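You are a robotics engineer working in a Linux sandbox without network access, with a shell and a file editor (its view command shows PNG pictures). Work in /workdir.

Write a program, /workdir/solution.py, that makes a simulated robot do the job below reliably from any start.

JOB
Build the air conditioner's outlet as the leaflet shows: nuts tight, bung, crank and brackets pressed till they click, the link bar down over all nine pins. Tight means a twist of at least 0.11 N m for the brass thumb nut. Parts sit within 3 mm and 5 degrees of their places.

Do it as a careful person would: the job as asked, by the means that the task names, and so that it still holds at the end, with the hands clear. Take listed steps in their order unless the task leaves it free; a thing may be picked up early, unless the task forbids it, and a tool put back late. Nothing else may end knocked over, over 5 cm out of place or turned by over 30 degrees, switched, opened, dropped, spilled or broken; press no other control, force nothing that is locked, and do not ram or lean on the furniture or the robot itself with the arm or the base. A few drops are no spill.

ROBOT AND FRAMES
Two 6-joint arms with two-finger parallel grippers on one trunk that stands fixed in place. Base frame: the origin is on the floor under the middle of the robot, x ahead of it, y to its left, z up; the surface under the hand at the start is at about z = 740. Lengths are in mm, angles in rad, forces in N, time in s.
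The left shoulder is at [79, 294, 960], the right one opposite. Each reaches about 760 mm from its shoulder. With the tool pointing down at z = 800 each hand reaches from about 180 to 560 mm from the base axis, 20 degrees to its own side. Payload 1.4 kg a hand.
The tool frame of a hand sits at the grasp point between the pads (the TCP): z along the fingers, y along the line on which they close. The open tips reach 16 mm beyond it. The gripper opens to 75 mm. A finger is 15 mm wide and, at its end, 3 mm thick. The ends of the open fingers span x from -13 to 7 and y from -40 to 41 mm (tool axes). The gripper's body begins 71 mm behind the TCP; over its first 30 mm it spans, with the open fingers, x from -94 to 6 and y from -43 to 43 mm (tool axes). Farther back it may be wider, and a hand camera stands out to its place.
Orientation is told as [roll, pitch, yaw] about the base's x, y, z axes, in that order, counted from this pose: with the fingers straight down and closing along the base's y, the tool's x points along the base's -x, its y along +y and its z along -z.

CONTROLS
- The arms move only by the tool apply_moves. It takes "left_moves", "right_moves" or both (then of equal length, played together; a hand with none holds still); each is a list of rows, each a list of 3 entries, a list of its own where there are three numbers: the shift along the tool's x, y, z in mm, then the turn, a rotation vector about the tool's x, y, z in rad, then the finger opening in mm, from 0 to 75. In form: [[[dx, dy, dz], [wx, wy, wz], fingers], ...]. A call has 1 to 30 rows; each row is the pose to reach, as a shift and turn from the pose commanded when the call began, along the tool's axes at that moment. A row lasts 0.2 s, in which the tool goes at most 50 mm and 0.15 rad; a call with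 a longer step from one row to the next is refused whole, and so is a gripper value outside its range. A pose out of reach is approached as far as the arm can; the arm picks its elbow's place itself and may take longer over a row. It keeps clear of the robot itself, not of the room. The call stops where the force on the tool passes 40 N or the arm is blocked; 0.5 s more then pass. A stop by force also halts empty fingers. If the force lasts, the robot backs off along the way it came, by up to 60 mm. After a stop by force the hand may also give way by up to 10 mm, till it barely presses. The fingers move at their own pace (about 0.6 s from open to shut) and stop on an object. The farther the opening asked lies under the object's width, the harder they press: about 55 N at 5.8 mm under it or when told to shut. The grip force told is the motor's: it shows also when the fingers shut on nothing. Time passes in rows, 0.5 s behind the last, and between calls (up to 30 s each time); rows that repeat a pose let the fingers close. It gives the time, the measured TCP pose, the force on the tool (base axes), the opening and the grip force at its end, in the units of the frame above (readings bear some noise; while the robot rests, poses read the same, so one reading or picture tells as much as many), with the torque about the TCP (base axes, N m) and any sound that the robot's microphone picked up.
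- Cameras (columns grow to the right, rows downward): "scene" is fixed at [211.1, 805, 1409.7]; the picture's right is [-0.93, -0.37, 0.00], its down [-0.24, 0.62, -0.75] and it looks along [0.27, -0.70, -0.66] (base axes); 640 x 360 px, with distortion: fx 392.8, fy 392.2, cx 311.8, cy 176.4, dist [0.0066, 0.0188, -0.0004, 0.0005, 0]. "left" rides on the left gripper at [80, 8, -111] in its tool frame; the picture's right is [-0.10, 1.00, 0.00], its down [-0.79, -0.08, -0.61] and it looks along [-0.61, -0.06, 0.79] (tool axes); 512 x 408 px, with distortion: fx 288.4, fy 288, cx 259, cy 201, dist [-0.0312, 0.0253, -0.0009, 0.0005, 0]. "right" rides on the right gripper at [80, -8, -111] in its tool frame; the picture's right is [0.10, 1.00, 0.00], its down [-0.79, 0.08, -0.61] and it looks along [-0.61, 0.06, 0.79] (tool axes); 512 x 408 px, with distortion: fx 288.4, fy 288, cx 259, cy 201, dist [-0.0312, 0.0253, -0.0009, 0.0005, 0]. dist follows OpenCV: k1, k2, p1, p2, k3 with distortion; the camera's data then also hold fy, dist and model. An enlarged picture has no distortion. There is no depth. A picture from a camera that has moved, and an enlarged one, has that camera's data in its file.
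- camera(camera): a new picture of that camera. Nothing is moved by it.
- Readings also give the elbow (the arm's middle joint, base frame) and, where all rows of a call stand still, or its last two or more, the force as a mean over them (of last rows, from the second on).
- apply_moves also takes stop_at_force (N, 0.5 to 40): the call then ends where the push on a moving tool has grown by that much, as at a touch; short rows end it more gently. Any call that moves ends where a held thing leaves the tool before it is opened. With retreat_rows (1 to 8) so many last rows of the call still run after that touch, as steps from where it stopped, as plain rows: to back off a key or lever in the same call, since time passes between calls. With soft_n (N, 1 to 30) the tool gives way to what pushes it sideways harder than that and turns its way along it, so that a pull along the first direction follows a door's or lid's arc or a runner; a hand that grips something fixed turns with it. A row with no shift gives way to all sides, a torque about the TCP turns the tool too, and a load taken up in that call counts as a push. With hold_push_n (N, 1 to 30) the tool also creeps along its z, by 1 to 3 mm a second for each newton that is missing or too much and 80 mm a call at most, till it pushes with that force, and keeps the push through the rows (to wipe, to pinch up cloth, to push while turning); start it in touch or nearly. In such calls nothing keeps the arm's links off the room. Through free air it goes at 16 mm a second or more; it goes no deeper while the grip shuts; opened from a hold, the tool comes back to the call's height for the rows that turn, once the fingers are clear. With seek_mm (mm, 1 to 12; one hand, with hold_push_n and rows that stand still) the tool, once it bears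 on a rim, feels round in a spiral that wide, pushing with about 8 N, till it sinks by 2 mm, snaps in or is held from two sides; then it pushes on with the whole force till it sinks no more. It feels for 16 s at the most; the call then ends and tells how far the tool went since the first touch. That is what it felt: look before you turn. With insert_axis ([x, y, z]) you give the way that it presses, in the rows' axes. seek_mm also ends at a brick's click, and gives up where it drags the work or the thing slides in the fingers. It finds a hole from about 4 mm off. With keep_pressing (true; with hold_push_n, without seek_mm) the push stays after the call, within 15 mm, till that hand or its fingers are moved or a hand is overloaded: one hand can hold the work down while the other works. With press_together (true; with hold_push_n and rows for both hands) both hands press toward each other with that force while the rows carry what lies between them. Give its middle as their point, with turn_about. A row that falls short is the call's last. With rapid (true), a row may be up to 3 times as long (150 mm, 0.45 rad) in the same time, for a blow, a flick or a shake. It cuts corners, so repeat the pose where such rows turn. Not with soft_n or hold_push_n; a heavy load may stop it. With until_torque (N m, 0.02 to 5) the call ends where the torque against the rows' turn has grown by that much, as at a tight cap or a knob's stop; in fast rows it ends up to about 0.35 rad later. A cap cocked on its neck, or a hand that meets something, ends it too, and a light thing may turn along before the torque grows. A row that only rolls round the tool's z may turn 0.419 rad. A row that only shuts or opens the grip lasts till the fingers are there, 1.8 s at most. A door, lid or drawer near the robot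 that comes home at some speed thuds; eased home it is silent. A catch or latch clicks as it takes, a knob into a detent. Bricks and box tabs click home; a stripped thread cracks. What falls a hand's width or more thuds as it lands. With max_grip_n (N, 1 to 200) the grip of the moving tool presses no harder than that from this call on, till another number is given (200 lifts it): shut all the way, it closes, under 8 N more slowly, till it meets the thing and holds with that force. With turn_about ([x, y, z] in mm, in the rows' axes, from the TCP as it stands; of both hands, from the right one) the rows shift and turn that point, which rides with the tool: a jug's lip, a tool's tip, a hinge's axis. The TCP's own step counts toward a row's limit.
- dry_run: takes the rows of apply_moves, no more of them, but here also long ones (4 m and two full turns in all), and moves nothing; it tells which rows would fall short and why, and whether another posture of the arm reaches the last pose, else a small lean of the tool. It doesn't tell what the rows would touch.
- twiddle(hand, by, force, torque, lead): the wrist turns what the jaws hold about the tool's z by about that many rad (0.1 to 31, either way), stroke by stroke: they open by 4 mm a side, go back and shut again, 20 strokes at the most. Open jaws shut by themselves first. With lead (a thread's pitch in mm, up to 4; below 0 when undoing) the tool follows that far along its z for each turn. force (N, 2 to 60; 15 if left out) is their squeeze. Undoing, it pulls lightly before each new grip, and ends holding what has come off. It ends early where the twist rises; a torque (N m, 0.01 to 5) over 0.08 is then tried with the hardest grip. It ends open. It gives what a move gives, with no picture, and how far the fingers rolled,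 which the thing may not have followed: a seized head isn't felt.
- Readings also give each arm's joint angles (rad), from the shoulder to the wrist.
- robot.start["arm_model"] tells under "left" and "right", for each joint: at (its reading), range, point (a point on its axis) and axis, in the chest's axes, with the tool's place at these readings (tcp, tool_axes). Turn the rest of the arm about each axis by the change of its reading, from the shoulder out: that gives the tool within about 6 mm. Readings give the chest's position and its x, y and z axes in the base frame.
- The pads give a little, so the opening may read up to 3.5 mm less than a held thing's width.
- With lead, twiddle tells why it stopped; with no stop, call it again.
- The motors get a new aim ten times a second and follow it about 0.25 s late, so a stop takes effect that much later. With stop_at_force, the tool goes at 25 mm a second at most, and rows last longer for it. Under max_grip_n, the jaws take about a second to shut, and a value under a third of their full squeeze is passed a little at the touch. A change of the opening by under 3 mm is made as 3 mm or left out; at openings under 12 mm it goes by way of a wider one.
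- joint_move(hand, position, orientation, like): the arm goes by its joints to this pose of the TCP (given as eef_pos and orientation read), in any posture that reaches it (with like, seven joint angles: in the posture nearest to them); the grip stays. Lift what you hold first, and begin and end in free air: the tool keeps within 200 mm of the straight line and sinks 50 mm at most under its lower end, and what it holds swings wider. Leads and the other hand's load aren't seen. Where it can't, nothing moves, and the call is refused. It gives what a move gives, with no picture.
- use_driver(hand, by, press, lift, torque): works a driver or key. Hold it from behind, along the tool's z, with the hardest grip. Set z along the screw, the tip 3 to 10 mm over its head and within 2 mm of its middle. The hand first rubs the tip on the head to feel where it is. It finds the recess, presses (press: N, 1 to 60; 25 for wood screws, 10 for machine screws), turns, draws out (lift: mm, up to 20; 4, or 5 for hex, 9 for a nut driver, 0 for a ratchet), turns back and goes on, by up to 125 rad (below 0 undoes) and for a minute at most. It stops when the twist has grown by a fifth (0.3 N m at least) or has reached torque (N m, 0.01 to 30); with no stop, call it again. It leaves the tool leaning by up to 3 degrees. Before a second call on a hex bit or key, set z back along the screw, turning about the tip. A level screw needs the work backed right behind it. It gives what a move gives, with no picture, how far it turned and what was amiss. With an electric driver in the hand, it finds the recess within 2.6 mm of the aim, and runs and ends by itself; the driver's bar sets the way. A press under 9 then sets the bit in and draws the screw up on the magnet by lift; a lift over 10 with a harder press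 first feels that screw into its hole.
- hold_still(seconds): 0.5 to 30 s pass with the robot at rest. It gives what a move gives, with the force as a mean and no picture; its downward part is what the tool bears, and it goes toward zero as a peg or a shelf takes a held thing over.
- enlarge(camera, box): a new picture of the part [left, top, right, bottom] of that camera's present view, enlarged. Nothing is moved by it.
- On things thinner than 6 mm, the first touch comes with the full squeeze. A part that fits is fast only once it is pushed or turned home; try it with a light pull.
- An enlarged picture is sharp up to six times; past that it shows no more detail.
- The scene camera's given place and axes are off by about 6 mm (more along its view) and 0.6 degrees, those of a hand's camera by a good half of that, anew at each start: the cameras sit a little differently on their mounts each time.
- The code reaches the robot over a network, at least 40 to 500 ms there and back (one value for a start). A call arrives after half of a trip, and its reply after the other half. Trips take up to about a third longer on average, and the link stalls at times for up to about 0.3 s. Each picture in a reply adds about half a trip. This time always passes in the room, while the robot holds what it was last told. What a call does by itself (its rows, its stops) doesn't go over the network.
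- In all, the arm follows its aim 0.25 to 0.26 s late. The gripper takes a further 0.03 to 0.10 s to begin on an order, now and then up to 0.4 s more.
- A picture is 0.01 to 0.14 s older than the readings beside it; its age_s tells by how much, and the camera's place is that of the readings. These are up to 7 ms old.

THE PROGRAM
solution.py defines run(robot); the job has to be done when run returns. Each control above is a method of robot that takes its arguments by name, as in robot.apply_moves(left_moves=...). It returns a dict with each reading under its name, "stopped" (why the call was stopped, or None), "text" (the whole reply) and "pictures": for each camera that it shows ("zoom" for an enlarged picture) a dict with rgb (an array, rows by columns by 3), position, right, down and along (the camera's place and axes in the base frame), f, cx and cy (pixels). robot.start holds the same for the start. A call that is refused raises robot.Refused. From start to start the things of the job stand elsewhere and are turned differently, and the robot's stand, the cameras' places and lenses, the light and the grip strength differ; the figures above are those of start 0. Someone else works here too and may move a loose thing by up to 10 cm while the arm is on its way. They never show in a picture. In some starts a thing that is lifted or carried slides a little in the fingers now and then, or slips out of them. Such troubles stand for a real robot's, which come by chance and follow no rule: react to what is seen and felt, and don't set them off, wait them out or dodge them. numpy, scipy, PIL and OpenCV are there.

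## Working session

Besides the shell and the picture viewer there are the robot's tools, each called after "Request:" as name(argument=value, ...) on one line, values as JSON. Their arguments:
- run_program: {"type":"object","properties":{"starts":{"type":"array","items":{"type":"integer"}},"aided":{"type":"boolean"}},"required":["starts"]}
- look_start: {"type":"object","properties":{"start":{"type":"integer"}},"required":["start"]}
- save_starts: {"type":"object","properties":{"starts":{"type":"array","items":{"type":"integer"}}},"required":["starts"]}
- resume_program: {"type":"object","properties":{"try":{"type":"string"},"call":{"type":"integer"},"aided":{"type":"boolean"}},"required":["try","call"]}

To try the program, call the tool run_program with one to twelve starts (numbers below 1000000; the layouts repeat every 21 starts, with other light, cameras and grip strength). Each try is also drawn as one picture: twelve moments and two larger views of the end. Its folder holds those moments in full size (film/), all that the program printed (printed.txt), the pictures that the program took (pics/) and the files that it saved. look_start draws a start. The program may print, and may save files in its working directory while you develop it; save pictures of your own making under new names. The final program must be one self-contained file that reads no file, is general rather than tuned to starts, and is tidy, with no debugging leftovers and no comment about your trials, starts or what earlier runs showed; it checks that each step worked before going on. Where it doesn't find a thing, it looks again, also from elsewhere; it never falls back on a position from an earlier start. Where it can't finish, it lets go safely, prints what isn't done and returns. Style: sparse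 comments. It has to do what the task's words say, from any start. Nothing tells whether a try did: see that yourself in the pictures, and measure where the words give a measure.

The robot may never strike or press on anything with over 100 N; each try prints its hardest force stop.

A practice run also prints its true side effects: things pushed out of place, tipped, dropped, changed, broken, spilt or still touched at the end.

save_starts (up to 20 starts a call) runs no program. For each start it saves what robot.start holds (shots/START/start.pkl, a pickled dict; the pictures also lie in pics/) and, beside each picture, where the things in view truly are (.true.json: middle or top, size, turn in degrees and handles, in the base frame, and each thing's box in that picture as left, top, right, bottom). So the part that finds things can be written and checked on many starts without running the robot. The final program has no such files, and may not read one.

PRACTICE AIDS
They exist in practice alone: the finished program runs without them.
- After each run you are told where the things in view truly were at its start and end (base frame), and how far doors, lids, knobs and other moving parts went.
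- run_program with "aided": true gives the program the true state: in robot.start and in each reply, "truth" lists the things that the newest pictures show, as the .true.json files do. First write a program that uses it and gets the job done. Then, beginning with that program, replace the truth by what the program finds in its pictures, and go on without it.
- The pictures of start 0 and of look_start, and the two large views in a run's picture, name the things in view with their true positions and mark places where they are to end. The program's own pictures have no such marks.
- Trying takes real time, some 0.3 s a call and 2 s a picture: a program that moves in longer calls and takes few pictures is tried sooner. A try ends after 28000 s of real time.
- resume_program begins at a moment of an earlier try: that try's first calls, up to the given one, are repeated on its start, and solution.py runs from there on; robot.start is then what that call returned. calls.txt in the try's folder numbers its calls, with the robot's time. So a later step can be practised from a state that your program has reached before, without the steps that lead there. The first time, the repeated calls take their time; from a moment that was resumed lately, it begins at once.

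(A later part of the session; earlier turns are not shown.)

```bash
cd /workdir; cat src/job.py
```

```text
# ---------------------------------------------------------------- the job

PARKED = ((220, 500, 990), 30)
FINGER_VIEWS = (((420, 100, 900), -10, 10), ((400, 200, 900), -30, 10), ((440, 40, 900), -20, 20))
SURVEY = (((400, 150, 980), -10, 10), ((480, 40, 1000), -50, 20, 20), ((450, 250, 1000), -60, 10, 10),
          ((400, 170, 990), -80, -10, 10), ((310, 240, 990), -40), ((215, 200, 980), -90),
          ((420, 440, 1010), -80, -20, 10), ((460, 390, 990), 110, -10, -10), ((370, 320, 980), 120, 0, -10),
          ((215, 330, 980), 90))
SNAP_TRAVEL = {BUNG: 4.5, CRANK: 3.0, BRACKET: 3.0}
NUDGES = ((0, 0), (0, 0), (0, 0), (1, 0), (-1, 0), (0, 1), (0, -1), (0, 0))
# Sideways shift and rise, counted from the rim, of a part that feels for its hole.
SPIRAL = ([((0.5 + i / 18) * circle(1, 6)[i % 6], 0.5 - i / 8) for i in range(24)] +
          [(np.zeros(2), z) for z in (-3, -3.7, -4.4, -5, -5.1, -5)])
AXES = np.vstack([np.eye(3), -np.eye(3)])
Task = collections.namedtuple('Task', 'kind seat entry')
TASKS = [Task(kind, seat, entry) for kind, seats, entry in STEPS for seat in seats]


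class Trouble(Exception):
    """Something didn't go as it was meant to."""


def mirrored(hand, p, yaw, pitch=0, roll=0):
    s = SIDE[hand]
    return aimed((p[0], p[1] * s, p[2]), yaw * s, pitch, roll * s)


def surroundings(kind, T, margin):
    box = np.stack(np.meshgrid(*zip(kind.low - margin, kind.high + margin)), -1).reshape(-1, 3)
    return apply(T, box)


def misfit(kind, T, goal):
    """How far the part's foot lies beside its goal and over it, each at worst."""
    foot = level(oblong(kind.low[0], kind.high[0], kind.low[1], kind.high[1]) * (1 if kind in (BAR, LOUVRE) else 0.5), 0)
    d = apply(T, foot) - apply(goal, foot)
    return np.hypot(d[:, 0], d[:, 1]).max(), d[:, 2].max()


def in_place(kind, T, seat):
    d = inv(seat) @ T
    yaw = wrap(heading(d) / DEG, kind.turn) if kind.turn else 0
    beside, over = misfit(kind, d, rot_z(heading(d) - yaw * DEG))
    return beside < 2.7 and over < 2.5 + LEFT_AT[NUT] * (kind is NUT) and abs(yaw) < 4 and tilt(d) < 4.5 * DEG


class Job:
    def __init__(self, robot):
        self.belief = Belief(robot.start)
        self.scene = Scene(self.belief)
        self.planner, self.refused = Planner(self.scene), robot.Refused
        self.arms = {hand: Arm(robot, hand, self.belief) for hand in SIDE}
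        self.lost, self.searches = collections.defaultdict(list), -1
        self.busy = sorted(SIDE, key=lambda hand: abs(self.arms[hand].read[1, 3]))

    # ------------------------------------------------------------ getting about

    def use(self, hand):
        """That arm, with the other one out of its way."""
        for other in [h for h in self.busy if h != hand]:
            self.travel(self.arms[other], mirrored(other, *PARKED), 75)
            self.busy.remove(other)
        self.busy = [hand] * (hand is not None)
        return self.arms.get(hand)

    def travel(self, arm, T, opening=None):
        for _ in range(3):
            way = self.planner.way(arm, T, opening or 0)
            if arm.swing(way[:-1]) and arm.swing(way[-1:], 4, opening):
                return arm.trim()
            if arm.held:
                self.check_load(arm)
        raise Trouble('the arm was stopped on its way')

    def go(self, arm, T, step, stir=0, **how):
        if not arm.line(T, step, stir, **how):
            if arm.held:
                self.check_load(arm)
            raise Trouble('the arm was stopped')

    def hover(self, arm, T, step=6, **how):
        self.go(arm, T, step, 6, **how)
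        if arm.force[2] < 4:
            arm.trim()

    def hit(self, arm, T):
        """Brings the tool to T, and rather a little too low than too high."""
        lower = 0.0
        for _ in range(4):
            miss = (arm.pose() - T)[:3, 3]
            if np.hypot(*miss[:2]) < 0.9 and -1.5 < miss[2] < 0.4 + lower / 2:
                return
            lower = np.clip(lower + 0.6 * miss[2], 0, 1.5)
            self.go(arm, raised(T, -lower), 2, 5)

    # ------------------------------------------------------------ looking

    def calibrate(self, arm):
        for view in FINGER_VIEWS:
            self.travel(arm, mirrored(arm.hand, *view), 75)
            views = [arm.look()] + [arm.look(apply(arm.pose(), [(0, y, 4)]), 4) for y in (-38, 38)]
            if self.belief.match_fingers(arm.hand, views):
                return
        raise Trouble('the fingers do not show in their camera')

    def survey(self, first=False):
        views = []
        for hand in sorted(SIDE, key=lambda h: h not in self.busy):
            arm = self.use(hand)
            if first:
                self.calibrate(arm)
            for view in SURVEY:
                self.travel(arm, mirrored(hand, *view), 75)
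                views.append(arm.look())
        self.scene.study(views)
        if self.scene.base is None:
            raise Trouble('the base was not found')

    def approach(self, hand, p, which=0, wide=False):
        """Brings a camera, if it can be that hand's, close to p; which tells from which side."""
        options = []
        for hand in sorted(SIDE, key=lambda h: h != hand):
            if len(options) <= which:
                options += [(hand, T) for T in self.planner.vantages(hand, p, wide)]
        if not options:
            raise Trouble('no camera gets near enough')
        hand, T = options[which % len(options)]
        arm = self.use(hand)
        self.travel(arm, T, 75)
        return arm

    def spot(self, view, board, slip=None):
        """Whether the board shows in the picture; where the louvre hides the base, the link bar stands in for it."""
        good = False
        if view.load and view.load.kind is LOUVRE and board.kind is BASE:
            for bar in [t for t in self.scene.all(BAR) if t.seat is not None]:
                self.belief.put(bar, board.T @ bar.seat, (0.7, 0.5, 0.5, 1, 0.2, 0.15), board.T, board)
                good = self.scene.see(view, bar, 0.7).good
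                self.belief.forget(bar)
        return self.scene.see(view, board, 0.6, None if good else slip).good or good

    def sight(self, arm, board):
        """Makes sure of where the base or a block lies; says whether it is about where it was."""
        self.belief.loosen(board, (1.5, 1.5, 0, 0, 0, 0.5))
        if self.spot(arm.look(), board, (8, 8, 0, 0, 0, 3)):
            return True
        for view in SURVEY[:4]:
            self.travel(arm, mirrored(arm.hand, *view))
            view = arm.look()
            if self.scene.find_large(board.kind, [view], 0.6) and self.scene.see(view, board, 0.65).good:
                break
        return False

    def inspect(self, thing, hand):
        """Makes sure where and how a loose part lies; what isn't plain must be borne out from another side."""
        kind, guessed = thing.kind, False
        for which in range(4 if kind in SMALL else 2):
            arm = self.approach(hand, thing.middle(), which)
            view = arm.look()
            self.scene.review(view)
            if thing not in self.scene.things:
                break
            if kind in SMALL:
                view = arm.look(thing.middle() + (kind.radius + 18) * AXES, 4)
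            if thing.lodged or kind not in SMALL:
                self.belief.loosen(thing, (2, 2, 0.2, 0.3, 0.3, 4) if kind in SMALL else (4, 4, 1, 0.5, 0.3, 1))
            if (thing.lodged or kind not in SMALL or guessed) and self.scene.see(view, thing, 0.62 if guessed else 0.7).good:
                return
            guessed = kind in SMALL and self.scene.examine(view, thing)
            if guessed and (thing.worth > 1.25 or which == 3):
                return
        self.scene.mistaken.append((kind, thing.middle()))
        self.scene.forget(thing)
        raise Trouble('the %s is not where it seemed to be' % kind.name)

    def search(self, kind):
        """Looks for a missing part, first around where one was lost."""
        for p in self.lost[kind][::-1][:2] * 2:
            if self.scene.missing(kind):
                self.searches += 1
                view = self.approach(nearest_hand(p), p, self.searches % 4, True).look()
                self.scene.review(view)
                if kind in SMALL:
                    self.scene.find_small([view], True)
                else:
                    any(self.scene.find_large(kind, [view], 0.7, fallen) for fallen in (None, 6, 28, 62))
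        if not self.scene.loose(kind):
            self.survey()

    def check_load(self, arm, view=None, touched=True):
        """Sees how the part sits in the fingers now; it turns far only where it has touched something."""
        thing = arm.held
        if arm.dropped or arm.width < arm.grip_width / 2:
            self.belief.reframe(thing, arm.hand, arm.q, arm.pose(), False)
            self.scene.forget(thing)
            arm.held = None
            arm.line(raised(arm.pose(), 30), 8, 2)
            raise Trouble('the %s has slipped out of the fingers' % thing.kind.name)
        view = view or arm.look(surroundings(thing.kind, arm.pose() @ thing.T, 8))
        self.belief.loosen(thing, (0.15, 0.05, 0.15, 0.1, 0.4, 0.1), np.zeros(3))
        return self.scene.see(view, thing, 0.5, (3, 0.3, 3, 1, 8 if touched else 3, 1))

    def read_seat(self, arm, thing, guess):
        """Where the part sits on the base as this camera sees it, or None if it doesn't show there."""
        base, kind = self.scene.base, thing.kind
        view = arm.look(surroundings(kind, base.T @ guess, 16), 4)
        self.scene.see(view, base, 0.6)
        spread = (1.5, 1.5, 3, 1.5, 1.5, 4 if kind.turn else 0.1) if kind in SMALL else (1.5, 1.5, 3, 2, 0.8, 0.4)
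        self.belief.put(thing, base.T @ guess, spread, base.T, base)
        found = self.scene.see(view, thing, 0.6, (0, 0, 0, 0, 0, 20) if kind in (VANE, CRANK) else None)
        return inv(base.T) @ thing.T if found.good else None

    def measure(self, hand, thing, guess, seat):
        """The part's pose on the base; a doubtful one is looked at again from elsewhere."""
        sits = None
        for which in range(-1, 3):
            p = apply(self.scene.base.T @ guess, thing.kind.middle)
            if which >= 0 or hand in self.busy and self.arms[hand].sees(p):
                arm = self.arms[hand] if which < 0 else self.approach(hand, p, which)
                seen = self.read_seat(arm, thing, guess) if self.sight(arm, self.scene.base) else None
                if seen is not None and (sits is not None or in_place(thing.kind, seen, seat)):
                    return seen
                sits = sits if seen is None else seen
        return sits

    # ------------------------------------------------------------ picking and placing

    def pick(self, arm, thing, leg):
        kind, grip = thing.kind, thing.T @ leg.G
        opening = self.planner.opening(thing, grip, leg.first_clear)
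        clear = apply(thing.T, kind.shape.corners)[:, 2].max() - apply(grip, CLOUD)[:, 2].min() + 5
        self.travel(arm, raised(grip, clear + 25), min(leg.width + 40, 75))
        for rise in (clear, 0):
            found = self.scene.see(arm.look(surroundings(kind, thing.T, 15), 4), thing, 0.45)
            if found.shown and not found.good:
                raise Trouble('the %s does not lie as it did' % kind.name)
            if rise:
                self.hover(arm, raised(thing.T @ leg.G, rise), 12, opening=opening)
        self.go(arm, thing.T @ leg.G, 5, 6)
        self.scene.see(arm.look(surroundings(kind, thing.T, 8)), thing)
        self.hit(arm, thing.T @ leg.G)
        self.belief.reframe(thing, arm.hand, arm.q, arm.pose(), True)
        arm.held, arm.dropped, thing.lodged = thing, False, False
        arm.fingers(0, max_grip_n=200)
        arm.grip_width = arm.width
        centre = apply(thing.T, leg.centre)
        thing.T = shift(y=-centre[1]) @ thing.T
        self.belief.loosen(thing, (0.4, 0.2, 0.4, 1, 2, 1.5), centre)
        if not -3.6 < arm.width - leg.width < 1.5 or arm.width < 0.7:
            self.release(arm, max(leg.first_clear, arm.width))
            raise Trouble('the fingers did not close on the %s' % kind.name)
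        start = arm.pose()
        self.go(arm, raised(start, 14), 3.5)
        self.go(arm, raised(start, 40), 13, 2)
        found = self.check_load(arm)
        if found.amount > 25 and found.score < 0.25:
            self.go(arm, raised(start, 14), 13)
            arm.line(start, 3.5, 2)
            self.release(arm, leg.first_clear)
            raise Trouble('the %s has turned in the fingers' % kind.name)

    def release(self, arm, clear):
        thing, T = arm.held, arm.pose()
        self.belief.reframe(thing, arm.hand, arm.q, T, False)
        self.belief.loosen(thing, (1, 1, 2, 2, 2, 2 * bool(thing.kind.turn)))
        arm.held = None
        arm.fingers(self.planner.opening(thing, T, clear), 2)
        arm.line(raised(T, 35), 7, 2)

    def watch(self, arm, anchor, goal, touched=False):
        """One picture of the held part together with where it is to go."""
        thing = arm.held
        view = arm.look(np.vstack([surroundings(thing.kind, T, 14) for T in (arm.pose() @ thing.T, goal)]), 3.5)
        if anchor:
            self.spot(view, anchor)
        self.check_load(arm, view, touched)

    def place(self, arm, site, onto):
        """Lowers the held part onto the site, or into it."""
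        thing, kind, entry = arm.held, arm.held.kind, site.entry
        seated = site.anchor is self.scene.base
        clicks = seated and kind in CLICKING
        last = SNAP_TRAVEL[kind] if clicks else LEFT_AT[kind] - 0.7 if seated else 0.3

        def goal(rise=0.0, nudge=(0, 0)):
            return self.planner.world(site) @ shift(*nudge, rise) @ onto

        def aim(*how):
            return goal(*how) @ inv(thing.T)

        def offset():
            return misfit(kind, arm.pose() @ thing.T, goal())

        def depth():
            with self.belief.trial():
                self.belief.loosen(site.anchor, (2, 2, 3, 1, 1, 1), goal()[:3, 3])
                self.watch(arm, site.anchor, goal(), True)
                beside, over = offset()
            return entry - over, beside

        def arrive():
            for _ in range(2):
                if not self.planner.possible(arm, aim(last)):
                    raise Trouble('the %s does not get to its place as it is held' % kind.name)
                self.travel(arm, raised(aim(), entry + 25))
                if not site.anchor or self.sight(arm, site.anchor):
                    return
            raise Trouble('the %s does not lie as it did' % site.anchor.kind.name)

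        arrive()
        self.watch(arm, site.anchor, goal())
        if not entry:
            self.hover(arm, raised(aim(), 8), 8)
            self.watch(arm, site.anchor, goal())
            return arm.line(raised(aim(), -0.7), 1.5, 3)
        presses = 0
        for attempt, nudge in enumerate(NUDGES):
            for _ in range(3):
                command = arm.aim(aim(entry + 3, nudge))
                self.hover(arm, aim(entry + 3, nudge))
                self.watch(arm, site.anchor, goal(), attempt > 0)
                if gap(command, arm.aim(aim(entry + 3, nudge)))[0] < 1.5 and offset()[0] < 2 + any(nudge):
                    break
            if attempt:
                arm.play([arm.aim(aim(entry + rise, aside + nudge)) for aside, rise in SPIRAL])
            dip = 5 if kind in SMALL else 8
            arm.line(aim(entry - dip, nudge), 1.5, 3)
            sunk, beside = depth()
            inside = sunk > 3 or clicks and kind is BUNG and sunk > 0.3 and beside < 2.5
            if not inside and sunk > 1.2:
                arm.line(aim(entry - dip - 2.5, nudge), 1.5, 3)
                inside = depth()[0] > max(3.5, sunk + 1.2)
            if inside:
                arm.line(aim(last), 2, 3)
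                thing.fast = clicks and arm.press((arm.pose() @ thing.T)[:3, 3], 35, SNAP_TRAVEL[kind] + 1)
                if thing.fast or not clicks:
                    return
                presses += 1
            self.go(arm, aim(entry + 6), 3)
            self.hover(arm, arm.spun(aim(entry + 12), 0.006), 3)
            if not self.sight(arm, site.anchor):
                arrive()
            if presses > 2 or not self.planner.possible(arm, aim(last)):
                break
        raise Trouble('the %s does not go in' % kind.name)

    def put_back(self, arm, home, leg):
        try:
            self.place(arm, home, np.eye(4))
        except Trouble:
            if arm.held:
                T, corners = self.planner.world(home), arm.held.kind.shape.corners
                self.travel(arm, raised(T @ leg.G, home.entry + 30))
                height = apply(arm.pose() @ arm.held.T, corners)[:, 2].min() - apply(T, corners)[:, 2].min()
                arm.line(raised(arm.pose(), home.entry - min(height, 33 + home.entry)), 3, 3)
        if arm.held:
            self.release(arm, leg.first_clear)

    def carry(self, thing, leg):
        """One pick and place. A part that can't be placed goes back to where it was."""
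        arm, home, site = self.use(leg.hand), self.planner.home(thing), leg.site
        try:
            self.pick(arm, thing, leg)
            arm.clicked = False
            self.place(arm, site, leg.onto)
        except Trouble:
            self.planner.shun(leg)
            if arm.held:
                self.put_back(arm, home, leg)
            raise
        self.release(arm, leg.last_clear)
        thing.lodged = site.entry > 0
        if thing.lodged:
            T = self.planner.world(site)
            self.belief.put(thing, T @ leg.onto, (0.5, 0.5, 0.4, 0.4, 0.4, 2), T, site.anchor)

    def drag(self, thing, moves):
        """Presses the shut fingertips on the thing and draws it over the table, if there is a way to."""
        plan = self.planner.pull(thing, moves)
        if plan is None:
            return False
        hand, T, move = plan
        arm, touch = self.use(hand), inv(thing.T) @ T
        self.travel(arm, raised(T, 25), 0)
        self.scene.see(arm.look(surroundings(thing.kind, thing.T, 15), 4), thing)
        self.hover(arm, raised(thing.T @ touch, 3))
        T = raised(thing.T @ touch, -10 if thing.kind is BASE else -6)
        if arm.line(T, 2, 3):
            arm.line(pose(move) @ T, 3, 4)
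        arm.line(raised(arm.pose(), 30), 5, 2)
        self.belief.put(thing, pose(move) @ thing.T, (8, 8, 0.2, 0.05, 0.05, 4))
        thing.lodged = False
        return True

    def bring_near(self, thing, goal):
        """Where no grip serves, draws the base nearer, or else the part."""
        far = self.planner.shortfall(thing, goal)
        if not far:
            return self.drag(thing, self.planner.shifts(thing))
        if not self.drag(self.scene.base, [vec(-far - 8, 0, 0)]):
            return False
        self.sight(self.arms[self.busy[0]], self.scene.base)
        for other in self.scene.all(RACK) + self.scene.loose(BAR) + self.scene.loose(LOUVRE):
            self.scene.forget(other)
        self.survey()
        return True

    # ------------------------------------------------------------ nuts

    def tighten(self, nut, seat):
        base = self.scene.base
        plan = self.planner.stroke(nut, apply(base.T @ seat, (0, 0, 9.8)))
        if plan is None:
            raise Trouble('there is no room to turn the nut')
        hand, pitch, pad, first, last = plan
        arm, height = self.use(hand), (nut.seat - seat)[2, 3]

        def stud():
            return apply(base.T @ seat, (0, 0, 0))[:2]

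        def grip(yaw, at, lower=0.0):
            return aimed((*at, TABLE + seat[2, 3] + height + 9.8 - lower), yaw, pitch) @ pose(-pad)

        def sweep(a, b, step):
            return np.linspace(a, b, math.ceil(abs(a - b) / step) + 1)[1:]

        def sight():
            nonlocal height
            if not self.sight(arm, base):
                raise Trouble('the base does not lie as it did')
            sits = self.read_seat(arm, nut, raised(seat, height))
            self.belief.forget(nut)
            if sits is not None:
                height = (sits - seat)[2, 3]
            nut.seat = raised(seat, height)

        def wrench(yaws, at):
            """Turns on with the hardest grip, leaning on the nut; says whether the twist has risen far enough."""
            def leaning(yaw, push):
                q = joints(hand, arm.aim(grip(yaw, at)))
                return forward(hand, q + push * arm.leverage(q, vec(*at, TABLE + seat[2, 3])) * self.belief.flex(hand))

            before = heading(base.T)
            arm.fingers(0, max_grip_n=200)
            arm.play([leaning(yaws[0], push) for push in (3, 6, 9, 11, 12, 13, 14)])
            stopped = not arm.play([leaning(yaw, 14) for yaw in yaws], until_torque=0.18)
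            twist = arm.reply[hand + '_ft_torque'][2]
            arm.fingers(NUT_OPENING, 2)
            arm.line(raised(arm.pose(), 30), 8, 2)
            self.sight(arm, base)
            return stopped or twist > 0.24 or abs(wrap(heading(base.T) - before)) > 2.5 * DEG

        self.travel(arm, raised(grip(first, stud()), 25), NUT_OPENING)
        sight()
        at, drift, span = None, np.zeros(2), 8
        for _ in range(int(3600 / (first - last)) + 6):
            self.hover(arm, grip(first, stud()), 5)
            sight()
            self.hit(arm, grip(first, stud()))
            arm.fingers(0, max_grip_n=20)
            # A stroke that dragged the base is steered the other way next time.
            drift = drift if at is None else np.clip(drift + 0.6 * (stud() - at), -3, 3)
            at = stud()
            free = arm.play([arm.aim(grip(yaw, at - drift * (first - yaw) / (first - last), (first - yaw) / 360))
                             for yaw in sweep(first, last, 7)], until_torque=0.09)
            now = first - wrap(first - heading(arm.pose() @ DOWN) / DEG - 90, 360) - 90
            height -= (first - now) / 360
            if not free and height < 1.8 and now - span > last:
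                nut.fast = wrench(sweep(now + 1.5, now - span, 1.5), at)
                if nut.fast:
                    return
                at, span = None, min(span + 4, (first - last) / 2)
                self.travel(arm, raised(grip(first, stud()), 25))
            else:
                arm.fingers(NUT_OPENING)
                arm.play([arm.aim(grip(yaw, stud())) for yaw in sweep(now, first, 7.5)])
        raise Trouble('the nut does not come tight')

    # ------------------------------------------------------------ steps

    def occupant(self, task):
        return next((t for t in self.scene.all(task.kind) if t.seat is not None and gap(t.seat, task.seat)[0] < 12), None)

    def done(self, task):
        thing = self.occupant(task)
        return thing is not None and (thing.fast or task.kind not in CLICKING + (NUT,))

    def target(self, task):
        """The task's seat; the crank's follows the motor, which has some play on its studs."""
        motor = self.occupant(TASKS[1])
        if task.kind is CRANK and motor:
            self.settle(nearest_hand(motor.middle()), motor, motor.seat, motor.seat)
            return shift(*motor.seat[:2, 3], task.seat[2, 3])
        return task.seat

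    def settle(self, hand, thing, guess, seat):
        """Measures a part on the base, and counts it as fitted or as loose."""
        thing.seat = guess
        sits = self.measure(hand, thing, guess, seat)
        held_fast = thing.fast or thing.kind is MOTOR and any(nut.fast for nut in self.scene.all(NUT))
        if not held_fast and (sits is None or not in_place(thing.kind, sits, seat)):
            thing.seat, thing.lodged = None, sits is not None
            self.belief.put(thing, self.scene.base.T @ (guess if sits is None else sits), (1, 1, 1, 1, 1, 2), on=self.scene.base)
            raise Trouble('the %s does not sit in its place' % thing.kind.name)
        thing.seat = guess if sits is None else sits
        self.belief.forget(thing)

    def choose(self, kind, goal):
        """The loose part that is in the way on the base or else easiest to bring there, and a hand to look at it."""
        options = []
        for thing in self.scene.loose(kind):
            leg = self.planner.leg(thing, goal, detours=False)
            far = gap(thing.T, self.planner.world(goal))[0]
            in_way = any(t.kind is BASE and inside > -10 for t, inside in self.scene.beneath(thing.middle()))
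            hand = leg.hand if leg else nearest_hand(thing.middle())
            options.append(((leg.cost if leg else 50) + far / 500 - 100 * in_way, thing, hand))
        return min(options, key=lambda o: o[0])[1:]

    def fit(self, task):
        kind, thing, troubles = task.kind, None, 0
        goal = Site(self.target(task), self.scene.base, task.entry, 0)
        spare = [t.seat for t in TASKS if t.kind is kind and t is not task and not self.occupant(t)]
        self.planner.shunned.clear()
        for _ in range(24):
            try:
                if kind is NUT and self.occupant(task):
                    self.tighten(self.occupant(task), task.seat)
                if self.done(task) or troubles > 8:
                    break
                if thing not in self.scene.things:
                    self.search(kind)
                    if not self.scene.loose(kind):
                        raise Trouble('no %s is to be seen' % kind.name)
                    thing, hand = self.choose(kind, goal)
                self.inspect(thing, hand)
                leg = self.planner.leg(thing, goal, spare)
                if leg is None and self.bring_near(thing, goal):
                    continue
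                leg = leg or self.planner.leg(thing, goal, spare, give=6.0)
                if leg is None:
                    raise Trouble('no grip reaches the %s and its place' % kind.name)
                hand = leg.hand
                self.carry(thing, leg)
                if leg.site is goal:
                    self.settle(hand, thing, raised(goal.T @ leg.onto, LEFT_AT[NUT] * (kind is NUT)), task.seat)
            except Trouble as trouble:
                print('again:', trouble)
                troubles += 1
                if thing and thing not in self.scene.things:
                    self.lost[kind].append(vec(*thing.middle()[:2], TABLE))
                    thing = None
        return self.done(task)

    def recheck(self, kind):
        """Parts that only stand in their holes may have been turned or lifted since."""
        for task in [t for t in TASKS if t.kind is kind]:
            thing = self.occupant(task)
            try:
                self.settle(self.busy[0], thing, thing.seat, task.seat)
            except Trouble as trouble:
                print('again:', trouble)
                if not self.fit(task):
                    return False
        return True

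    def run(self):
        try:
            self.use(None)
            self.survey(True)
            for task in TASKS:
                if task.kind is BAR and not self.recheck(VANE) or not self.fit(task):
                    break
        except (Trouble, self.refused) as trouble:
            print('stopped:', trouble)
        for task in TASKS:
            if not self.done(task):
                print('not done:', task.kind.name)
        self.use(None)


def run(robot):
    Job(robot).run()
```

```bash
cd /workdir; cat src/plan.py
```

```text
# ---------------------------------------------------------------- room for the gripper

def skin(rings, step):
    """Points on the sides of a solid."""
    pts = []
    for a, b in zip(rings, rings[1:]):
        for t in np.linspace(0, 1, int(np.linalg.norm(b - a, axis=1).max() / step) + 2):
            ring = a + (b - a) * t
            for p, q in zip(ring, np.roll(ring, -1, 0)):
                pts += list(np.linspace(p, q, int(np.linalg.norm(q - p) / step) + 1, endpoint=False))
    return np.array(pts)


def gripper_cloud():
    """Points on the shut gripper, the side that each opens to, and the grade of berth that it needs."""
    groups = [(skin(s, (4, 7, 12)[i % 3]), 1 - 2 * (i // 3), i % 3) for i, s in enumerate(finger_solids(0))]
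    bulk = [block(-96, 8, -46, 46, -92, -52), block(-96, 8, -1, 1, -53, -52), block(-75, -13, -30, 30, -195, -92),
            [level(oblong(62, 86, -22, 22), -103), level(oblong(66, 98, -22, 22), -122), level(oblong(40, 80, -22, 22), -150)],
            block(0, 60, -8, 8, -128, -116)]
    groups += [(skin(s, 15), 0, 2) for s in bulk]
    return (np.vstack([g[0] for g in groups]).astype(np.float32),
            *(np.concatenate([np.full(len(g[0]), g[k]) for g in groups]) for k in (1, 2)))


CLOUD, CLOUD_SIDE, CLOUD_GRADE = gripper_cloud()
BERTHS = ((1, 0.8), (3, 2.5), (6, 7), (14, 22), (26, 28))


class Relief:
    """The height of what stands at each place, grown by each berth (sideways, upwards)."""

    def __init__(self, things, low=(-100, -760), high=(1020, 820), floor=TABLE, extra=None):
        self.low = vec(*low)
        self.height = np.full(tuple(np.subtract(high, low)), floor, np.float32)
        for shape, T, grow in things:
            for rings, (normals, offsets) in zip(shape.solids, shape.hulls):
                normals = normals @ T[:3, :3].T
                self.add(apply(T, np.vstack(rings)), normals, offsets + normals @ T[:3, 3], grow)
            if shape.well is not None:
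                cv2.fillConvexPoly(self.height, np.int32((apply(T, shape.well)[:, :2] - self.low)[:, ::-1] * 16), TABLE + 4, shift=4)
        if extra is not None:
            self.height = np.maximum(self.height, extra(self))
        grown, maps, last = self.height, [], 0
        for aside, above in BERTHS:
            grown, last = cv2.dilate(grown, disc(aside - last)), aside
            maps.append(grown + above)
        self.maps = np.array(maps)

    def add(self, corners, normals, offsets, grow):
        at = np.clip(np.floor(corners[:, :2].min(0) - self.low - grow - 1), 0, None).astype(int)
        to = np.clip(np.ceil(corners[:, :2].max(0) - self.low + grow + 2), 0, None).astype(int)
        part = self.height[at[0]:to[0], at[1]:to[1]]
        if part.size:
            mask = np.zeros(part.shape, np.uint8)
            cv2.fillConvexPoly(mask, cv2.convexHull(np.int32((corners[:, :2] - self.low - at)[:, ::-1] * 16)), 1, shift=4)
            top, roofs = np.full(part.shape, -1e4, np.float32), normals[:, 2] > 0.3
            planes = (offsets[roofs] - (np.argwhere(mask) + self.low + at) @ normals[roofs, :2].T) / normals[roofs, 2]
            top[mask > 0] = planes.min(1, initial=corners[:, 2].max())
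            np.maximum(part, cv2.dilate(top, disc(grow)), part)

    def cells(self, pts):
        i = np.clip((pts[..., :2] - (self.low - 0.5).astype(np.float32)).astype(np.int32), 0, np.array(self.height.shape) - 1)
        return i[..., 0], i[..., 1]

    def over(self, pts, grade):
        """How far the lowest of the points lies over its berth."""
        return (pts[..., 2] - self.maps[(grade,) + self.cells(pts)]).min(-1)

    def room(self, Ts, openings, more=0, least=0):
        """The same for the gripper at each of the tool poses."""
        out = np.zeros(len(Ts))
        grade = np.clip(CLOUD_GRADE + more, least, len(BERTHS) - 1)
        for i in range(0, len(Ts), 500):
            T = Ts[i:i + 500].astype(np.float32)
            half = (np.broadcast_to(openings, len(Ts))[i:i + 500, None, None] * CLOUD_SIDE[:, None] / 2).astype(np.float32)
            out[i:i + 500] = self.over(CLOUD @ T[:, :3, :3].transpose(0, 2, 1) + T[:, None, :3, 3] + half * T[:, None, :3, 1], grade)
        return out


# ---------------------------------------------------------------- grips

ALL_ROUND = range(0, 180, 15)
STANDING, LYING = np.eye(4), rot_y(math.pi / 2)
PADS = (((0, 0, 8.5), 0.0), ((1, 0, 12.5), 0.3), ((3, 0, 14), 0.8))
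# Where a part can be held: the point between the pads, about how wide it is there,
# the headings of the closing line in the given axes, and a cost.
HOLDS = {
    BUNG: [((0, 0, 13.5), 17, STANDING, [90], 0), ((0, 0, 15), 17, STANDING, [90], 0.3)],
    NUT: [((0, 0, 9.8), 19.8, STANDING, [90], 0)],
    MOTOR: [((0, 0, z), 28.2, STANDING, range(60, 121, 10), c) for z, c in ((11, 0), (15.5, 0.6))] +
           [((0, 0, 27.5), 5, STANDING, ALL_ROUND, 2)],
    CRANK: [((0, 0, z), 13, STANDING, (0, 30, 60, 84, 96, 120, 150), 0) for z in (13, 17, 21, 29)] + [((0, 0, 17.5), 35, LYING, [0], 2)] +
           [((x, 7.55, 32), 28.1, STANDING, [90], 1.2 + abs(x) / 3) for x in (-1, 0, 1)],
    BRACKET: [((x, 0, z), 30, STANDING, [90], abs(x) / 5) for x in (-2, 0, 2) for z in (19, 28)] +
             [((0, y, z), 11.8, STANDING, [0], c) for y, z, c in ((0, 18, 0), (10, 28, 0.5), (-10, 28, 0.5))] +
             [((x, y * s, z), w, LYING, [90 + a * s for a in angles], 2) for x in (-1.5, 1.5) for s in (1, -1)
              for y, z, w, angles in ((0, 22.6, 38.5, (30, 40)), (2.6, 18.2, 41.5, (53, 63)), (7, 17.5, 35, (90,)))],
    VANE: [((0, y, z), 2.5, STANDING, [0], abs(y) / 30) for y, z in ((2, 46), (-3, 42), (-8, 40), (-13, 38))] +
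          [((0, 17, z), 4.4, STANDING, ALL_ROUND, 4) for z in (61, 62.3)] +
          [((0, -1.7, z), 46.2, STANDING, [90], 2.5) for z in (25, 34)] + [((0, 0, 4.5), 7.8, STANDING, range(0, 180, 30), 3)],
    BAR: [((x, 0, z), w, STANDING, [a], c + abs(x) / 45) for x in (-111.5, -31.5, 48.5)
          for z, w, a, c in ((6, 13.9, 90, 0), (9, 23.4, 0, 0.6), (10, 23.4, 0, 1))],
    LOUVRE: [((x, 0, 1), 42, STANDING, [90], abs(x) / 40) for x in range(-100, 101, 5)]}
SPARES = (14.0, 9.0, 6.0, 4.5)
NUT_OPENING = 29.0
# How far over its seat a part may be when the fingers open.
LEFT_AT = {BUNG: -1.5, MOTOR: 1.5, NUT: 5.0, CRANK: -1.0, VANE: 1.0, BAR: 1.0, BRACKET: -1.5, LOUVRE: 1.0}


class Grips:
    """Every way to hold a kind of part, as tool poses in the part's axes."""

    def __init__(self, kind):
        self.kind, self._clear = kind, {}
        rows = []
        for centre, nominal, axes, headings, cost in HOLDS[kind]:
            pts = kind.shape.points[np.linalg.norm(kind.shape.points - centre, axis=1) < 130]
            for yaw in [a - 90 + flip for a in headings for flip in (0, 180)[:2 if kind.turn == 360 else 1]]:
                for pitch in sorted({*range(-180, 180, 10), -135, -45, 45, 135}) if kind in SMALL else range(-50, 51, 5):
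                    for pad, extra in PADS:
                        G = pose(centre) @ axes @ aimed((0, 0, 0), yaw, pitch) @ pose(-vec(*pad))
                        local = apply(inv(G), pts)
                        near = local[np.abs(local[:, 1]) < nominal / 2 + 25]
                        low, high = self.shut(near)
                        if abs(high - low - nominal) < 1.2:
                            extra += 1.5 * any(abs(np.ptp(self.shut(near - 2 * way)) - nominal) > 1.2 for way in (UP, -G[2, :3]))
                            G = G @ shift(y=(low + high) / 2)
                            span = 2 * np.abs(local[:, 1] - (low + high) / 2).max()
                            rows.append((G, high - low, span, apply(G, pad), cost + extra))
        self.G, self.width, self.span, self.centre, self.cost = map(np.array, zip(*rows))

    @staticmethod
    def shut(pts):
        """Where the two pads meet these points, if they do so well inside their rims and nothing else is met."""
        x, y, z = pts.T
        depth = (-54, -33, -11.4, 16)
        rim = np.minimum(np.minimum(16 - z, 7 - x), (x - np.interp(z, depth, (-96, -49, -26, -5.5))) * 0.8)
        pad = (rim > 1.2) & (z > -11)
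        if not pad.any():
            return 0, 0
        low, high = y[pad].min(), y[pad].max()
        out = np.maximum(low - y, y - high)
        met = (rim > -0.6) & (z > -95) & (out > np.interp(z, (-50, -49, -33, -11.4), (-99, 3, 2, 0.5)))
        return (0, 0) if met.any() else (low, high)

    def clear(self, T):
        """For each grip, the width that the fingers must open past to come down over the part at T; inf if none will do."""
        key = tuple(np.round(T[2, :3], 2))
        if key not in self._clear:
            R = pose(R=T[:3, :3])
            Ts, clear = R @ self.G, np.full(len(self.G), np.inf)
            own = Relief([(self.kind.shape, R, 0)], (-240, -240), (240, 240), -1000)
            for widths in (self.width, self.span):
                k = np.flatnonzero((Ts[:, 2, 2] < -0.3) & (np.abs(Ts[:, 2, 1]) < 0.45) & (clear == np.inf) & (widths < 62))
                k = k[own.room(Ts[k], widths[k] + SPARES[2]) > 0]
                clear[k] = widths[k]
            self._clear[key] = clear
        return self._clear[key]


def upright(kind, T):
    """A round part's pose, spun so that its x leans up as far as it can."""
    return T @ rot_z(math.atan2(T[2, 1], T[2, 0])) if kind.turn == 0 and abs(T[2, 2]) < 0.95 else T


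def likenesses(kind):
    return [rot_z(a * DEG) for a in range(0, 360, kind.turn or 15)]


Site = collections.namedtuple('Site', 'T anchor entry cost')
Leg = collections.namedtuple('Leg', 'hand G width centre site onto cost first_clear last_clear index')


class Planner:
    """Finds grips, places to change the grip at, and ways through the air."""

    def __init__(self, scene):
        self.scene, self.belief, self.grips, self.shunned = scene, scene.belief, functools.lru_cache(Grips), []
        feet = Shape([rod(64, 800, 1400, root(hand)[:2]) for hand in SIDE], step=500)
        self.body = Relief([(BEAM, np.eye(4), 0), (feet, np.eye(4), 0)], high=(200, 820), floor=0)

    def relief(self, but=None):
        things = [(BEAM, np.eye(4), 0)]
        for t in sorted(self.scene.standing(but), key=lambda t: t.kind not in BOARDS):
            known = t.seat is not None or t in self.belief.things
            things.append((t.kind.shape, t.T, 8 if t.kind is LEAFLET else 0 if known else 4))
        return Relief(things, extra=self.strange)

    def spread(self, relief, grid):
        """A map on the scene's coarse grid, brought to the relief's."""
        M = np.array([[CELL, 0, GRID_Y[0] - relief.low[1]], [0, CELL, GRID_X[0] - relief.low[0]]])
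        return cv2.warpAffine(grid.astype(np.uint8), M, relief.height.shape[::-1]) > 0

    def strange(self, relief):
        """Things that are no part of the job are given a hand's width."""
        return TABLE + np.float32(45) * self.spread(relief, self.scene.strange)

    def postures(self, hand, Ts):
        x = self.belief.x[self.belief.part(hand)]
        return joints(hand, inv(about(root(hand), x[Belief.ROOT])) @ Ts) - x[:6]

    def reach(self, hand, Ts, rise=45):
        return np.minimum(slack(self.postures(hand, Ts)), slack(self.postures(hand, raised(Ts, rise))))

    def allowed(self, hand, Ts, openings):
        """Whether the robot, which goes by its own readings, takes these poses to be clear of its body."""
        ok = Ts[:, 0, 3] > 340
        k = np.flatnonzero(~ok)
        if len(k):
            read = np.array([forward(hand, q) for q in self.postures(hand, Ts[k])])
            ok[k] = self.body.room(read, np.broadcast_to(openings, len(Ts))[k], least=2) > 0
        return ok

    def price(self, relief, hand, Ts, widths, clears, weight=1.0):
        """What it costs to hold something with each of these tool poses; inf where it can't be done."""
        ease = self.reach(hand, Ts)
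        cost = weight * (np.arccos(np.clip(-Ts[:, 2, 2], -1, 1)) / 0.75) ** 2 + 8 * np.maximum(0.16 - ease, 0)
        cost[ease < 0.045] = np.inf
        for openings, more, fine in ((clears + SPARES[3], 0, np.inf), (widths, 0, np.inf), (clears + SPARES[2], 0, 1.0),
                                     (clears + SPARES[0], 0, 0.5), (clears + SPARES[1], 1, 0.7)):
            k = np.flatnonzero(cost < np.inf)
            cost[k[relief.room(Ts[k], openings[k], more) < 0]] += fine
        k = np.flatnonzero(cost < np.inf)
        cost[k[~self.allowed(hand, Ts[k], clears[k] + SPARES[0])]] = np.inf
        return cost

    def prices(self, relief, kind, T, only=None, weight=1.0):
        """For each hand and grip, the price with the part at T and which likeness of it has that."""
        grips, like = self.grips(kind), np.array(likenesses(kind))
        cost = np.full((len(SIDE), len(grips.G), len(like)), np.inf)
        clears = np.array([grips.clear(T @ S) for S in like]).T
        for h, hand in enumerate(SIDE):
            g, s = np.nonzero((clears < np.inf) & (True if only is None else only[h][:, None]))
            if len(g) and shoulder_distance(hand, T[:3, 3]) < 800:
                cost[h, g, s] = self.price(relief, hand, T @ like[s] @ grips.G[g], grips.width[g], clears[g, s], weight)
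        return cost.min(2), cost.argmin(2)

    def possible(self, arm, T):
        """Whether the tool can go there with what it holds."""
        return self.reach(arm.hand, T[None], 20)[0] > 0.005 and self.relief().room(T[None], arm.grip_width)[0] > -3.5

    def opening(self, thing, T, clear):
        """How wide the fingers may open around the part with the tool at T."""
        relief = self.relief(thing)
        return min(clear + next((s for s in SPARES if relief.room(T[None], clear + s)[0] > 0), SPARES[-1]), 75)

    def way(self, arm, goal, opening):
        """Postures that lead up, across and down to the goal."""
        relief, hand, widest = self.relief(), arm.hand, max(opening, arm.width)

        def room(Ts):
            over = relief.room(Ts, widest, 4)
            if arm.held:
                load = apply(arm.held.T, arm.held.kind.shape.points[::5])
                over = np.minimum(over, relief.over(load @ Ts[:, :3, :3].transpose(0, 2, 1) + Ts[:, None, :3, 3], 4))
            return over

        def within(q):
            return np.clip(q, Q_LOW + 0.035, Q_HIGH - 0.035)

        ends = np.array([arm.pose(), goal])
        up, down = ([within(joints(hand, arm.aim(raised(T, rise)))) for rise in np.linspace(0, need, math.ceil(need / 25) + 1)]
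                    for T, need in zip(ends, np.clip(-room(ends), 0, 150)))
        best = None
        for back, out in ((0, 0), (0.1, 0), (0, 0.25), (0.2, 0), (0.1, 0.45), (0.35, 0), (0.3, 0.45), (0.5, 0)):
            across = within(np.linspace(up[-1], down[-1], 24) - vec(0, back, out, -out / 2, 0, 0))
            read = np.array([forward(hand, q) for q in across])
            true = read @ np.array([self.belief.error(hand, q) for q in across])
            worst = min(room(true).min() + 8, self.body.room(read, widest, least=2).min())
            if slack(across).min() > -0.01 and (best is None or worst > best[0]):
                best = worst, list(across[[0, -1]]) * bool(back + out)
                if worst > 0:
                    break
        return up[1:] + (best[1] if best else []) + down[::-1]

    def vantages(self, hand, p, wide):
        """Tool poses from which the camera has a free view of p, each from another side, the best first."""
        relief, eye = self.relief(), self.belief.mount(hand)[:3, 3]
        rows = [(aimed(p, yaw, pitch) @ pose(-vec(*spot)), cost + abs(pitch - 15) / 40)
                for spot, cost in (((15, 0, 70), 1.5 * wide), ((20, 0, 130), 0.7), ((60, 0, 200), 1.8 - wide))
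                for yaw in range(-180, 180, 20) for pitch in range(-20, 61, 10)]
        Ts, cost = map(np.array, zip(*rows))
        q = self.postures(hand, Ts)
        cost += 0.25 * np.abs(q[:, 5]) + 8 * np.maximum(0.2 - slack(q), 0)
        ok = slack(q) > 0.08
        ok[ok] = relief.room(Ts[ok], 75, 3) > 0
        ok[ok] = self.allowed(hand, Ts[ok], 85)
        rays = Ts[:, :3, :3] @ eye + Ts[:, :3, 3] - p
        cost += 2 * (relief.over(p + rays[:, None] * np.linspace(0.2, 1, 25)[:, None], 3) < -22)
        chosen = []
        for i in np.flatnonzero(ok)[np.argsort(cost[ok])]:
            chosen += [i] * all(unit(rays[i]) @ unit(rays[j]) < 0.92 for j in chosen)
        return list(Ts[chosen[:4]])

    def pull(self, thing, moves):
        """The hand, the pose of its shut fingertips on the thing, and the first of the moves that they can make with it."""
        relief, without, middle = self.relief(), self.relief(thing), thing.middle()
        tips = CLOUD[(CLOUD[:, 2] > 10) & (CLOUD_GRADE == 0)]
        turns = [aimed((0, 0, 0), yaw, pitch, roll) for yaw in range(-180, 180, 15)
                 for pitch in (-30, -15, 0, 15, 30, 40, 48, 55) for roll in (0, -25, 25, -40, 40, -52, 52)]
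        turns = np.array([pose(-min(apply(R, tips), key=lambda p: p[2])) @ R for R in turns if tilt(R) < 62 * DEG])
        options = []
        for aside in level(np.vstack([(0, 0), circle(min(0.42 * thing.kind.radius, 45), 8)]), 0):
            cells = relief.cells(middle + aside + level(circle(2, 6), 0))
            top = relief.height[cells]
            if np.ptp(top) < 1.5 and (top > without.height[cells] + 2).all():
                Ts = shift(*(middle + aside)[:2], top.max() + 1.5) @ turns
                for hand in SIDE:
                    cost = self.price(relief, hand, Ts, np.zeros(len(Ts)), np.full(len(Ts), -SPARES[3]))
                    options += [(cost[i], hand, Ts[i], aside) for i in np.argsort(cost)[:20] if cost[i] < np.inf]
        for move in moves:
            def askew(aside):
                return np.linalg.norm(aside - unit(move) * max(aside @ unit(move), 0)) / 8

            for _, hand, T, _ in sorted(options, key=lambda o: o[0] + askew(o[3])):
                Ts = np.array([pose(move * share) @ T for share in (0.25, 0.5, 0.75, 1)])
                if self.reach(hand, Ts).min() > 0.03 and (thing.kind is BASE or without.room(Ts, 0).min() > 0):
                    return hand, T, move

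    def grippable(self, thing, T):
        return self.prices(self.relief(thing), thing.kind, upright(thing.kind, T))[0].min() < np.inf

    def shifts(self, thing):
        """Moves over free ground that bring a part to where it is easier to grip, the best first."""
        relief, kind, options = self.relief(thing), thing.kind, []
        pts = apply(thing.T, kind.shape.points[::3])
        pts = pts[pts[:, 2] > pts[:, 2].min() + 3.5]
        for move in level(np.vstack([circle(far, 12) for far in (25, 50, 80)]), 0):
            p = thing.middle() + move
            if relief.over(np.vstack([pts + move * share for share in (0.4, 0.6, 0.8, 1)]), 0) > 0 and self.scene.inside(p) > 35:
                cost = self.prices(relief, kind, pose(move) @ upright(kind, thing.T))[0]
                far = shoulder_distance(nearest_hand(p), p)
                if cost.min() < np.inf or 580 < far < shoulder_distance(nearest_hand(p), p - move) - 15:
                    ease = np.log1p(np.isfinite(cost).sum()) - min(cost.min(), 20)
                    options.append((np.linalg.norm(move) / 60 + far / 150 - ease, move))
        return [move for _, move in sorted(options, key=lambda o: o[0])]

    def shortfall(self, thing, goal):
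        """By how much the base lies too far away for the part to be put in its place."""
        base = self.scene.base
        for far in range(0, 150, 8):
            with self.belief.trial():
                base.T = shift(-far) @ base.T
                if thing.kind not in SMALL and self.grippable(thing, thing.T):
                    served = self.leg(thing, goal)
                else:
                    served = self.grippable(thing, raised(self.world(goal), LEFT_AT[thing.kind]))
            if served:
                return far
        return 0

    def stroke(self, nut, centre):
        """The hand, pitch, pad point and the two yaws of the longest clockwise stroke about centre."""
        relief, yaws, best = self.relief(nut), np.arange(-360, 360, 5), (0, None)
        for hand in [h for h in SIDE if shoulder_distance(h, centre) < 760]:
            for pitch in range(0, 51, 5):
                for pad, extra in PADS:
                    Ts = np.array([aimed(centre, yaw, pitch) @ pose(-vec(*pad)) for yaw in yaws[:72]])
                    ok = self.reach(hand, Ts, 25) > 0.07
                    ok[ok] = relief.room(Ts[ok], NUT_OPENING) > 0
                    edges = np.flatnonzero(np.diff(np.concatenate([[0], ok, ok, [0]]))).reshape(-1, 2)
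                    for first, end in edges:
                        worth = min(yaws[end - 1] - yaws[first], 180) - 1.5 * pitch - 30 * extra + 200
                        if worth > best[0] and end - first > 5:
                            middle, half = (yaws[end - 1] + yaws[first]) / 2, min(yaws[end - 1] - yaws[first], 180) / 2
                            best = worth, (hand, pitch, vec(*pad), middle + half, middle - half)
        return best[1]

    def clearings(self, relief, radius):
        """Flat, free spots before each arm and between them."""
        height = relief.height
        edge = cv2.dilate(height, disc(1)) > cv2.erode(height, disc(1)) + 0.3
        inland = cv2.erode(self.scene.table().astype(np.uint8), disc(36 / CELL)) > 0
        fit_for = self.spread(relief, self.scene.bare & inland) & (height == TABLE)
        for thing in self.scene.things:
            if thing.kind in BOARDS:
                fit_for |= np.abs(height - thing.T[2, 3] - BOARDS[thing.kind]) < 0.4
                for x, y, r, _ in HOLLOWS.get(thing.kind, ()):
                    i, j = relief.cells(apply(thing.T, (x, y, 0)))
                    edge[i - r:i + r, j - r:j + r] = True
        free = cv2.distanceTransform((fit_for & ~edge).astype(np.uint8), cv2.DIST_L2, 3)
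        away = cv2.distanceTransform((height < TABLE + 24).astype(np.uint8), cv2.DIST_L2, 3)
        cells = np.argwhere((free > radius)[::4, ::4]) * 4
        worth = np.minimum(free, radius + 15)[tuple(cells.T)] + 0.5 * np.minimum(away, 110)[tuple(cells.T)]
        spots = []
        for wish in [(x, y * s) for x, y in ((330, 300), (450, 300), (330, 70), (450, 70)) for s in (1, -1)] * bool(len(cells)):
            i, j = cells[(worth - 0.4 * np.linalg.norm(cells + relief.low - wish, axis=1)).argmax()]
            spot = vec(*(relief.low + (i, j)), height[i, j])
            spots += [spot] * all(np.linalg.norm(spot - s) > 40 for s in spots)
        return spots

    def sites(self, relief, thing, spare_seats):
        """Where the part could be set down to be taken anew."""
        kind, sites = thing.kind, []
        yaws = [rot_z(a * DEG) for a in range(0, 360, 30)]
        if kind is VANE:
            holes = [(b, shift(x, y, 5)) for b in self.scene.all(VANE_BLOCK) for x, y in VANE_NESTS]
            for anchor, at in holes + [(self.scene.base, seat) for seat in spare_seats]:
                sites += [Site(at @ yaw, anchor, 10, 0.5) for yaw in yaws]
        if kind is BRACKET:
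            sites += [Site(shift(115, y, 4.7) @ rot_z(math.pi / 2), b, 10.3, 0.3) for b in self.scene.all(PARTS_BLOCK) for y in (-25, 25)]
        rests = kind.rests[kind is VANE:{CRANK: 3, BRACKET: 2, MOTOR: 1, BUNG: 2, NUT: 2, VANE: 3}.get(kind, 0)]
        if not kind.turn:
            # A round part that is let go a little aslant rights itself.
            rests = rests + [kind.set_down(rot_y(10 * DEG))]
        level = pose(R=upright(kind, thing.T)[:3, :3])
        if kind in SMALL and level[2, 2] < 0.7 and all(np.linalg.norm(level[2, :3] - r[2, :3]) > 0.15 for r in rests):
            rests = rests + [kind.set_down(level)]
        for spot in self.clearings(relief, 0.6 * kind.radius + 4) if rests else ():
            for rest in rests:
                stands = rest[2, 2] > 0.99
                fee = 3 if not stands and kind in (BUNG, NUT, VANE) else 2 if stands and kind is BRACKET else 0.5
                sites += [Site(pose(spot) @ yaw @ rest, None, 0, fee)
                          for yaw in yaws[:(kind.turn // 30 or 1) if stands else None]]
        pts = kind.shape.points[::3]
        return [s for s in sites for p in [apply(self.world(s), pts)]
                if relief.over(p[p[:, 2] > p[:, 2].min() + s.entry + 3.5], 1) > 0]

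    def home(self, thing):
        """The site at which the part lies now."""
        board = next((t for t, inside in self.scene.beneath(thing.middle()) if inside > 0), None)
        if board is None or board.kind is RACK:
            return Site(thing.T, None, 0, 0)
        depth = TABLE + BOARDS[board.kind] - apply(thing.T, thing.kind.shape.corners)[:, 2].min()
        return Site(inv(board.T) @ thing.T, board, depth * (depth > 5 and thing.T[2, 2] > 0.98), 0)

    @staticmethod
    def world(site):
        return site.T if site.anchor is None else site.anchor.T @ site.T

    def shun(self, leg):
        """A grip that has failed, and those much like it, cost more from now on."""
        self.shunned.append(leg.index)

    def leg(self, thing, goal, spare_seats=(), detours=True, give=0.0):
        """The first pick and place of the cheapest way to bring the part to the goal.

        With give, the fingertips may come to rest on what lies around the part, that much short of their grip."""
        kind, relief = thing.kind, self.relief(thing)
        grips, like = self.grips(kind), likenesses(kind)
        now, end = upright(kind, thing.T), self.world(goal)
        relief.maps[0] -= give
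        first, first_like = self.prices(relief, kind, now)
        relief.maps[0] += give
        last, last_like = self.prices(relief, kind, raised(end, LEFT_AT[kind]), weight=4.0 if kind in CLICKING else 2.0)
        last += 2 * grips.cost * (kind in CLICKING)
        carry = grips.cost + 2.5 + np.zeros((len(SIDE), 1))
        for h, g in self.shunned:
            carry[h] += 0.8 * (np.abs(grips.G - grips.G[g])[:, :3, :3].max((1, 2)) < 0.1)
        total, sites, there = [first + carry + last], [goal], [last_like]
        if total[0].min() > 9 and detours and first.min() < np.inf and last.min() < np.inf:
            between = self.sites(relief, thing, spare_seats)
            for only in (np.isfinite(first) | np.isfinite(last), None):
                if between and min(t.min() for t in total) > (9 if only is not None else 18):
                    cost, which = map(np.array, zip(*[self.prices(relief, kind, self.world(s), only) for s in between]))
                    fee = np.array([s.cost + sum(gap(self.world(s), T)[0] for T in (now, end)) / 700 for s in between])[:, None, None]
                    onward = (cost + carry + last).min((1, 2), keepdims=True) + fee
                    for _ in range(2 * (only is None)):
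                        onward = np.minimum(onward, (cost + carry + (cost + onward).min(0)).min((1, 2), keepdims=True) + fee)
                    total, sites, there = total + list(first + carry + cost + onward), sites + between, there + list(which)
        s, h, g = np.unravel_index(np.argmin(total), np.shape(total))
        if total[s][h, g] == np.inf:
            return None
        S, onto = inv(thing.T) @ now @ like[first_like[h, g]], like[there[s][h, g]]
        return Leg(list(SIDE)[h], S @ grips.G[g], grips.width[g], apply(S, grips.centre[g]), sites[s], onto @ inv(S),
                   total[s][h, g], grips.clear(thing.T @ S)[g], grips.clear(self.world(sites[s]) @ onto)[g], (h, g))
```

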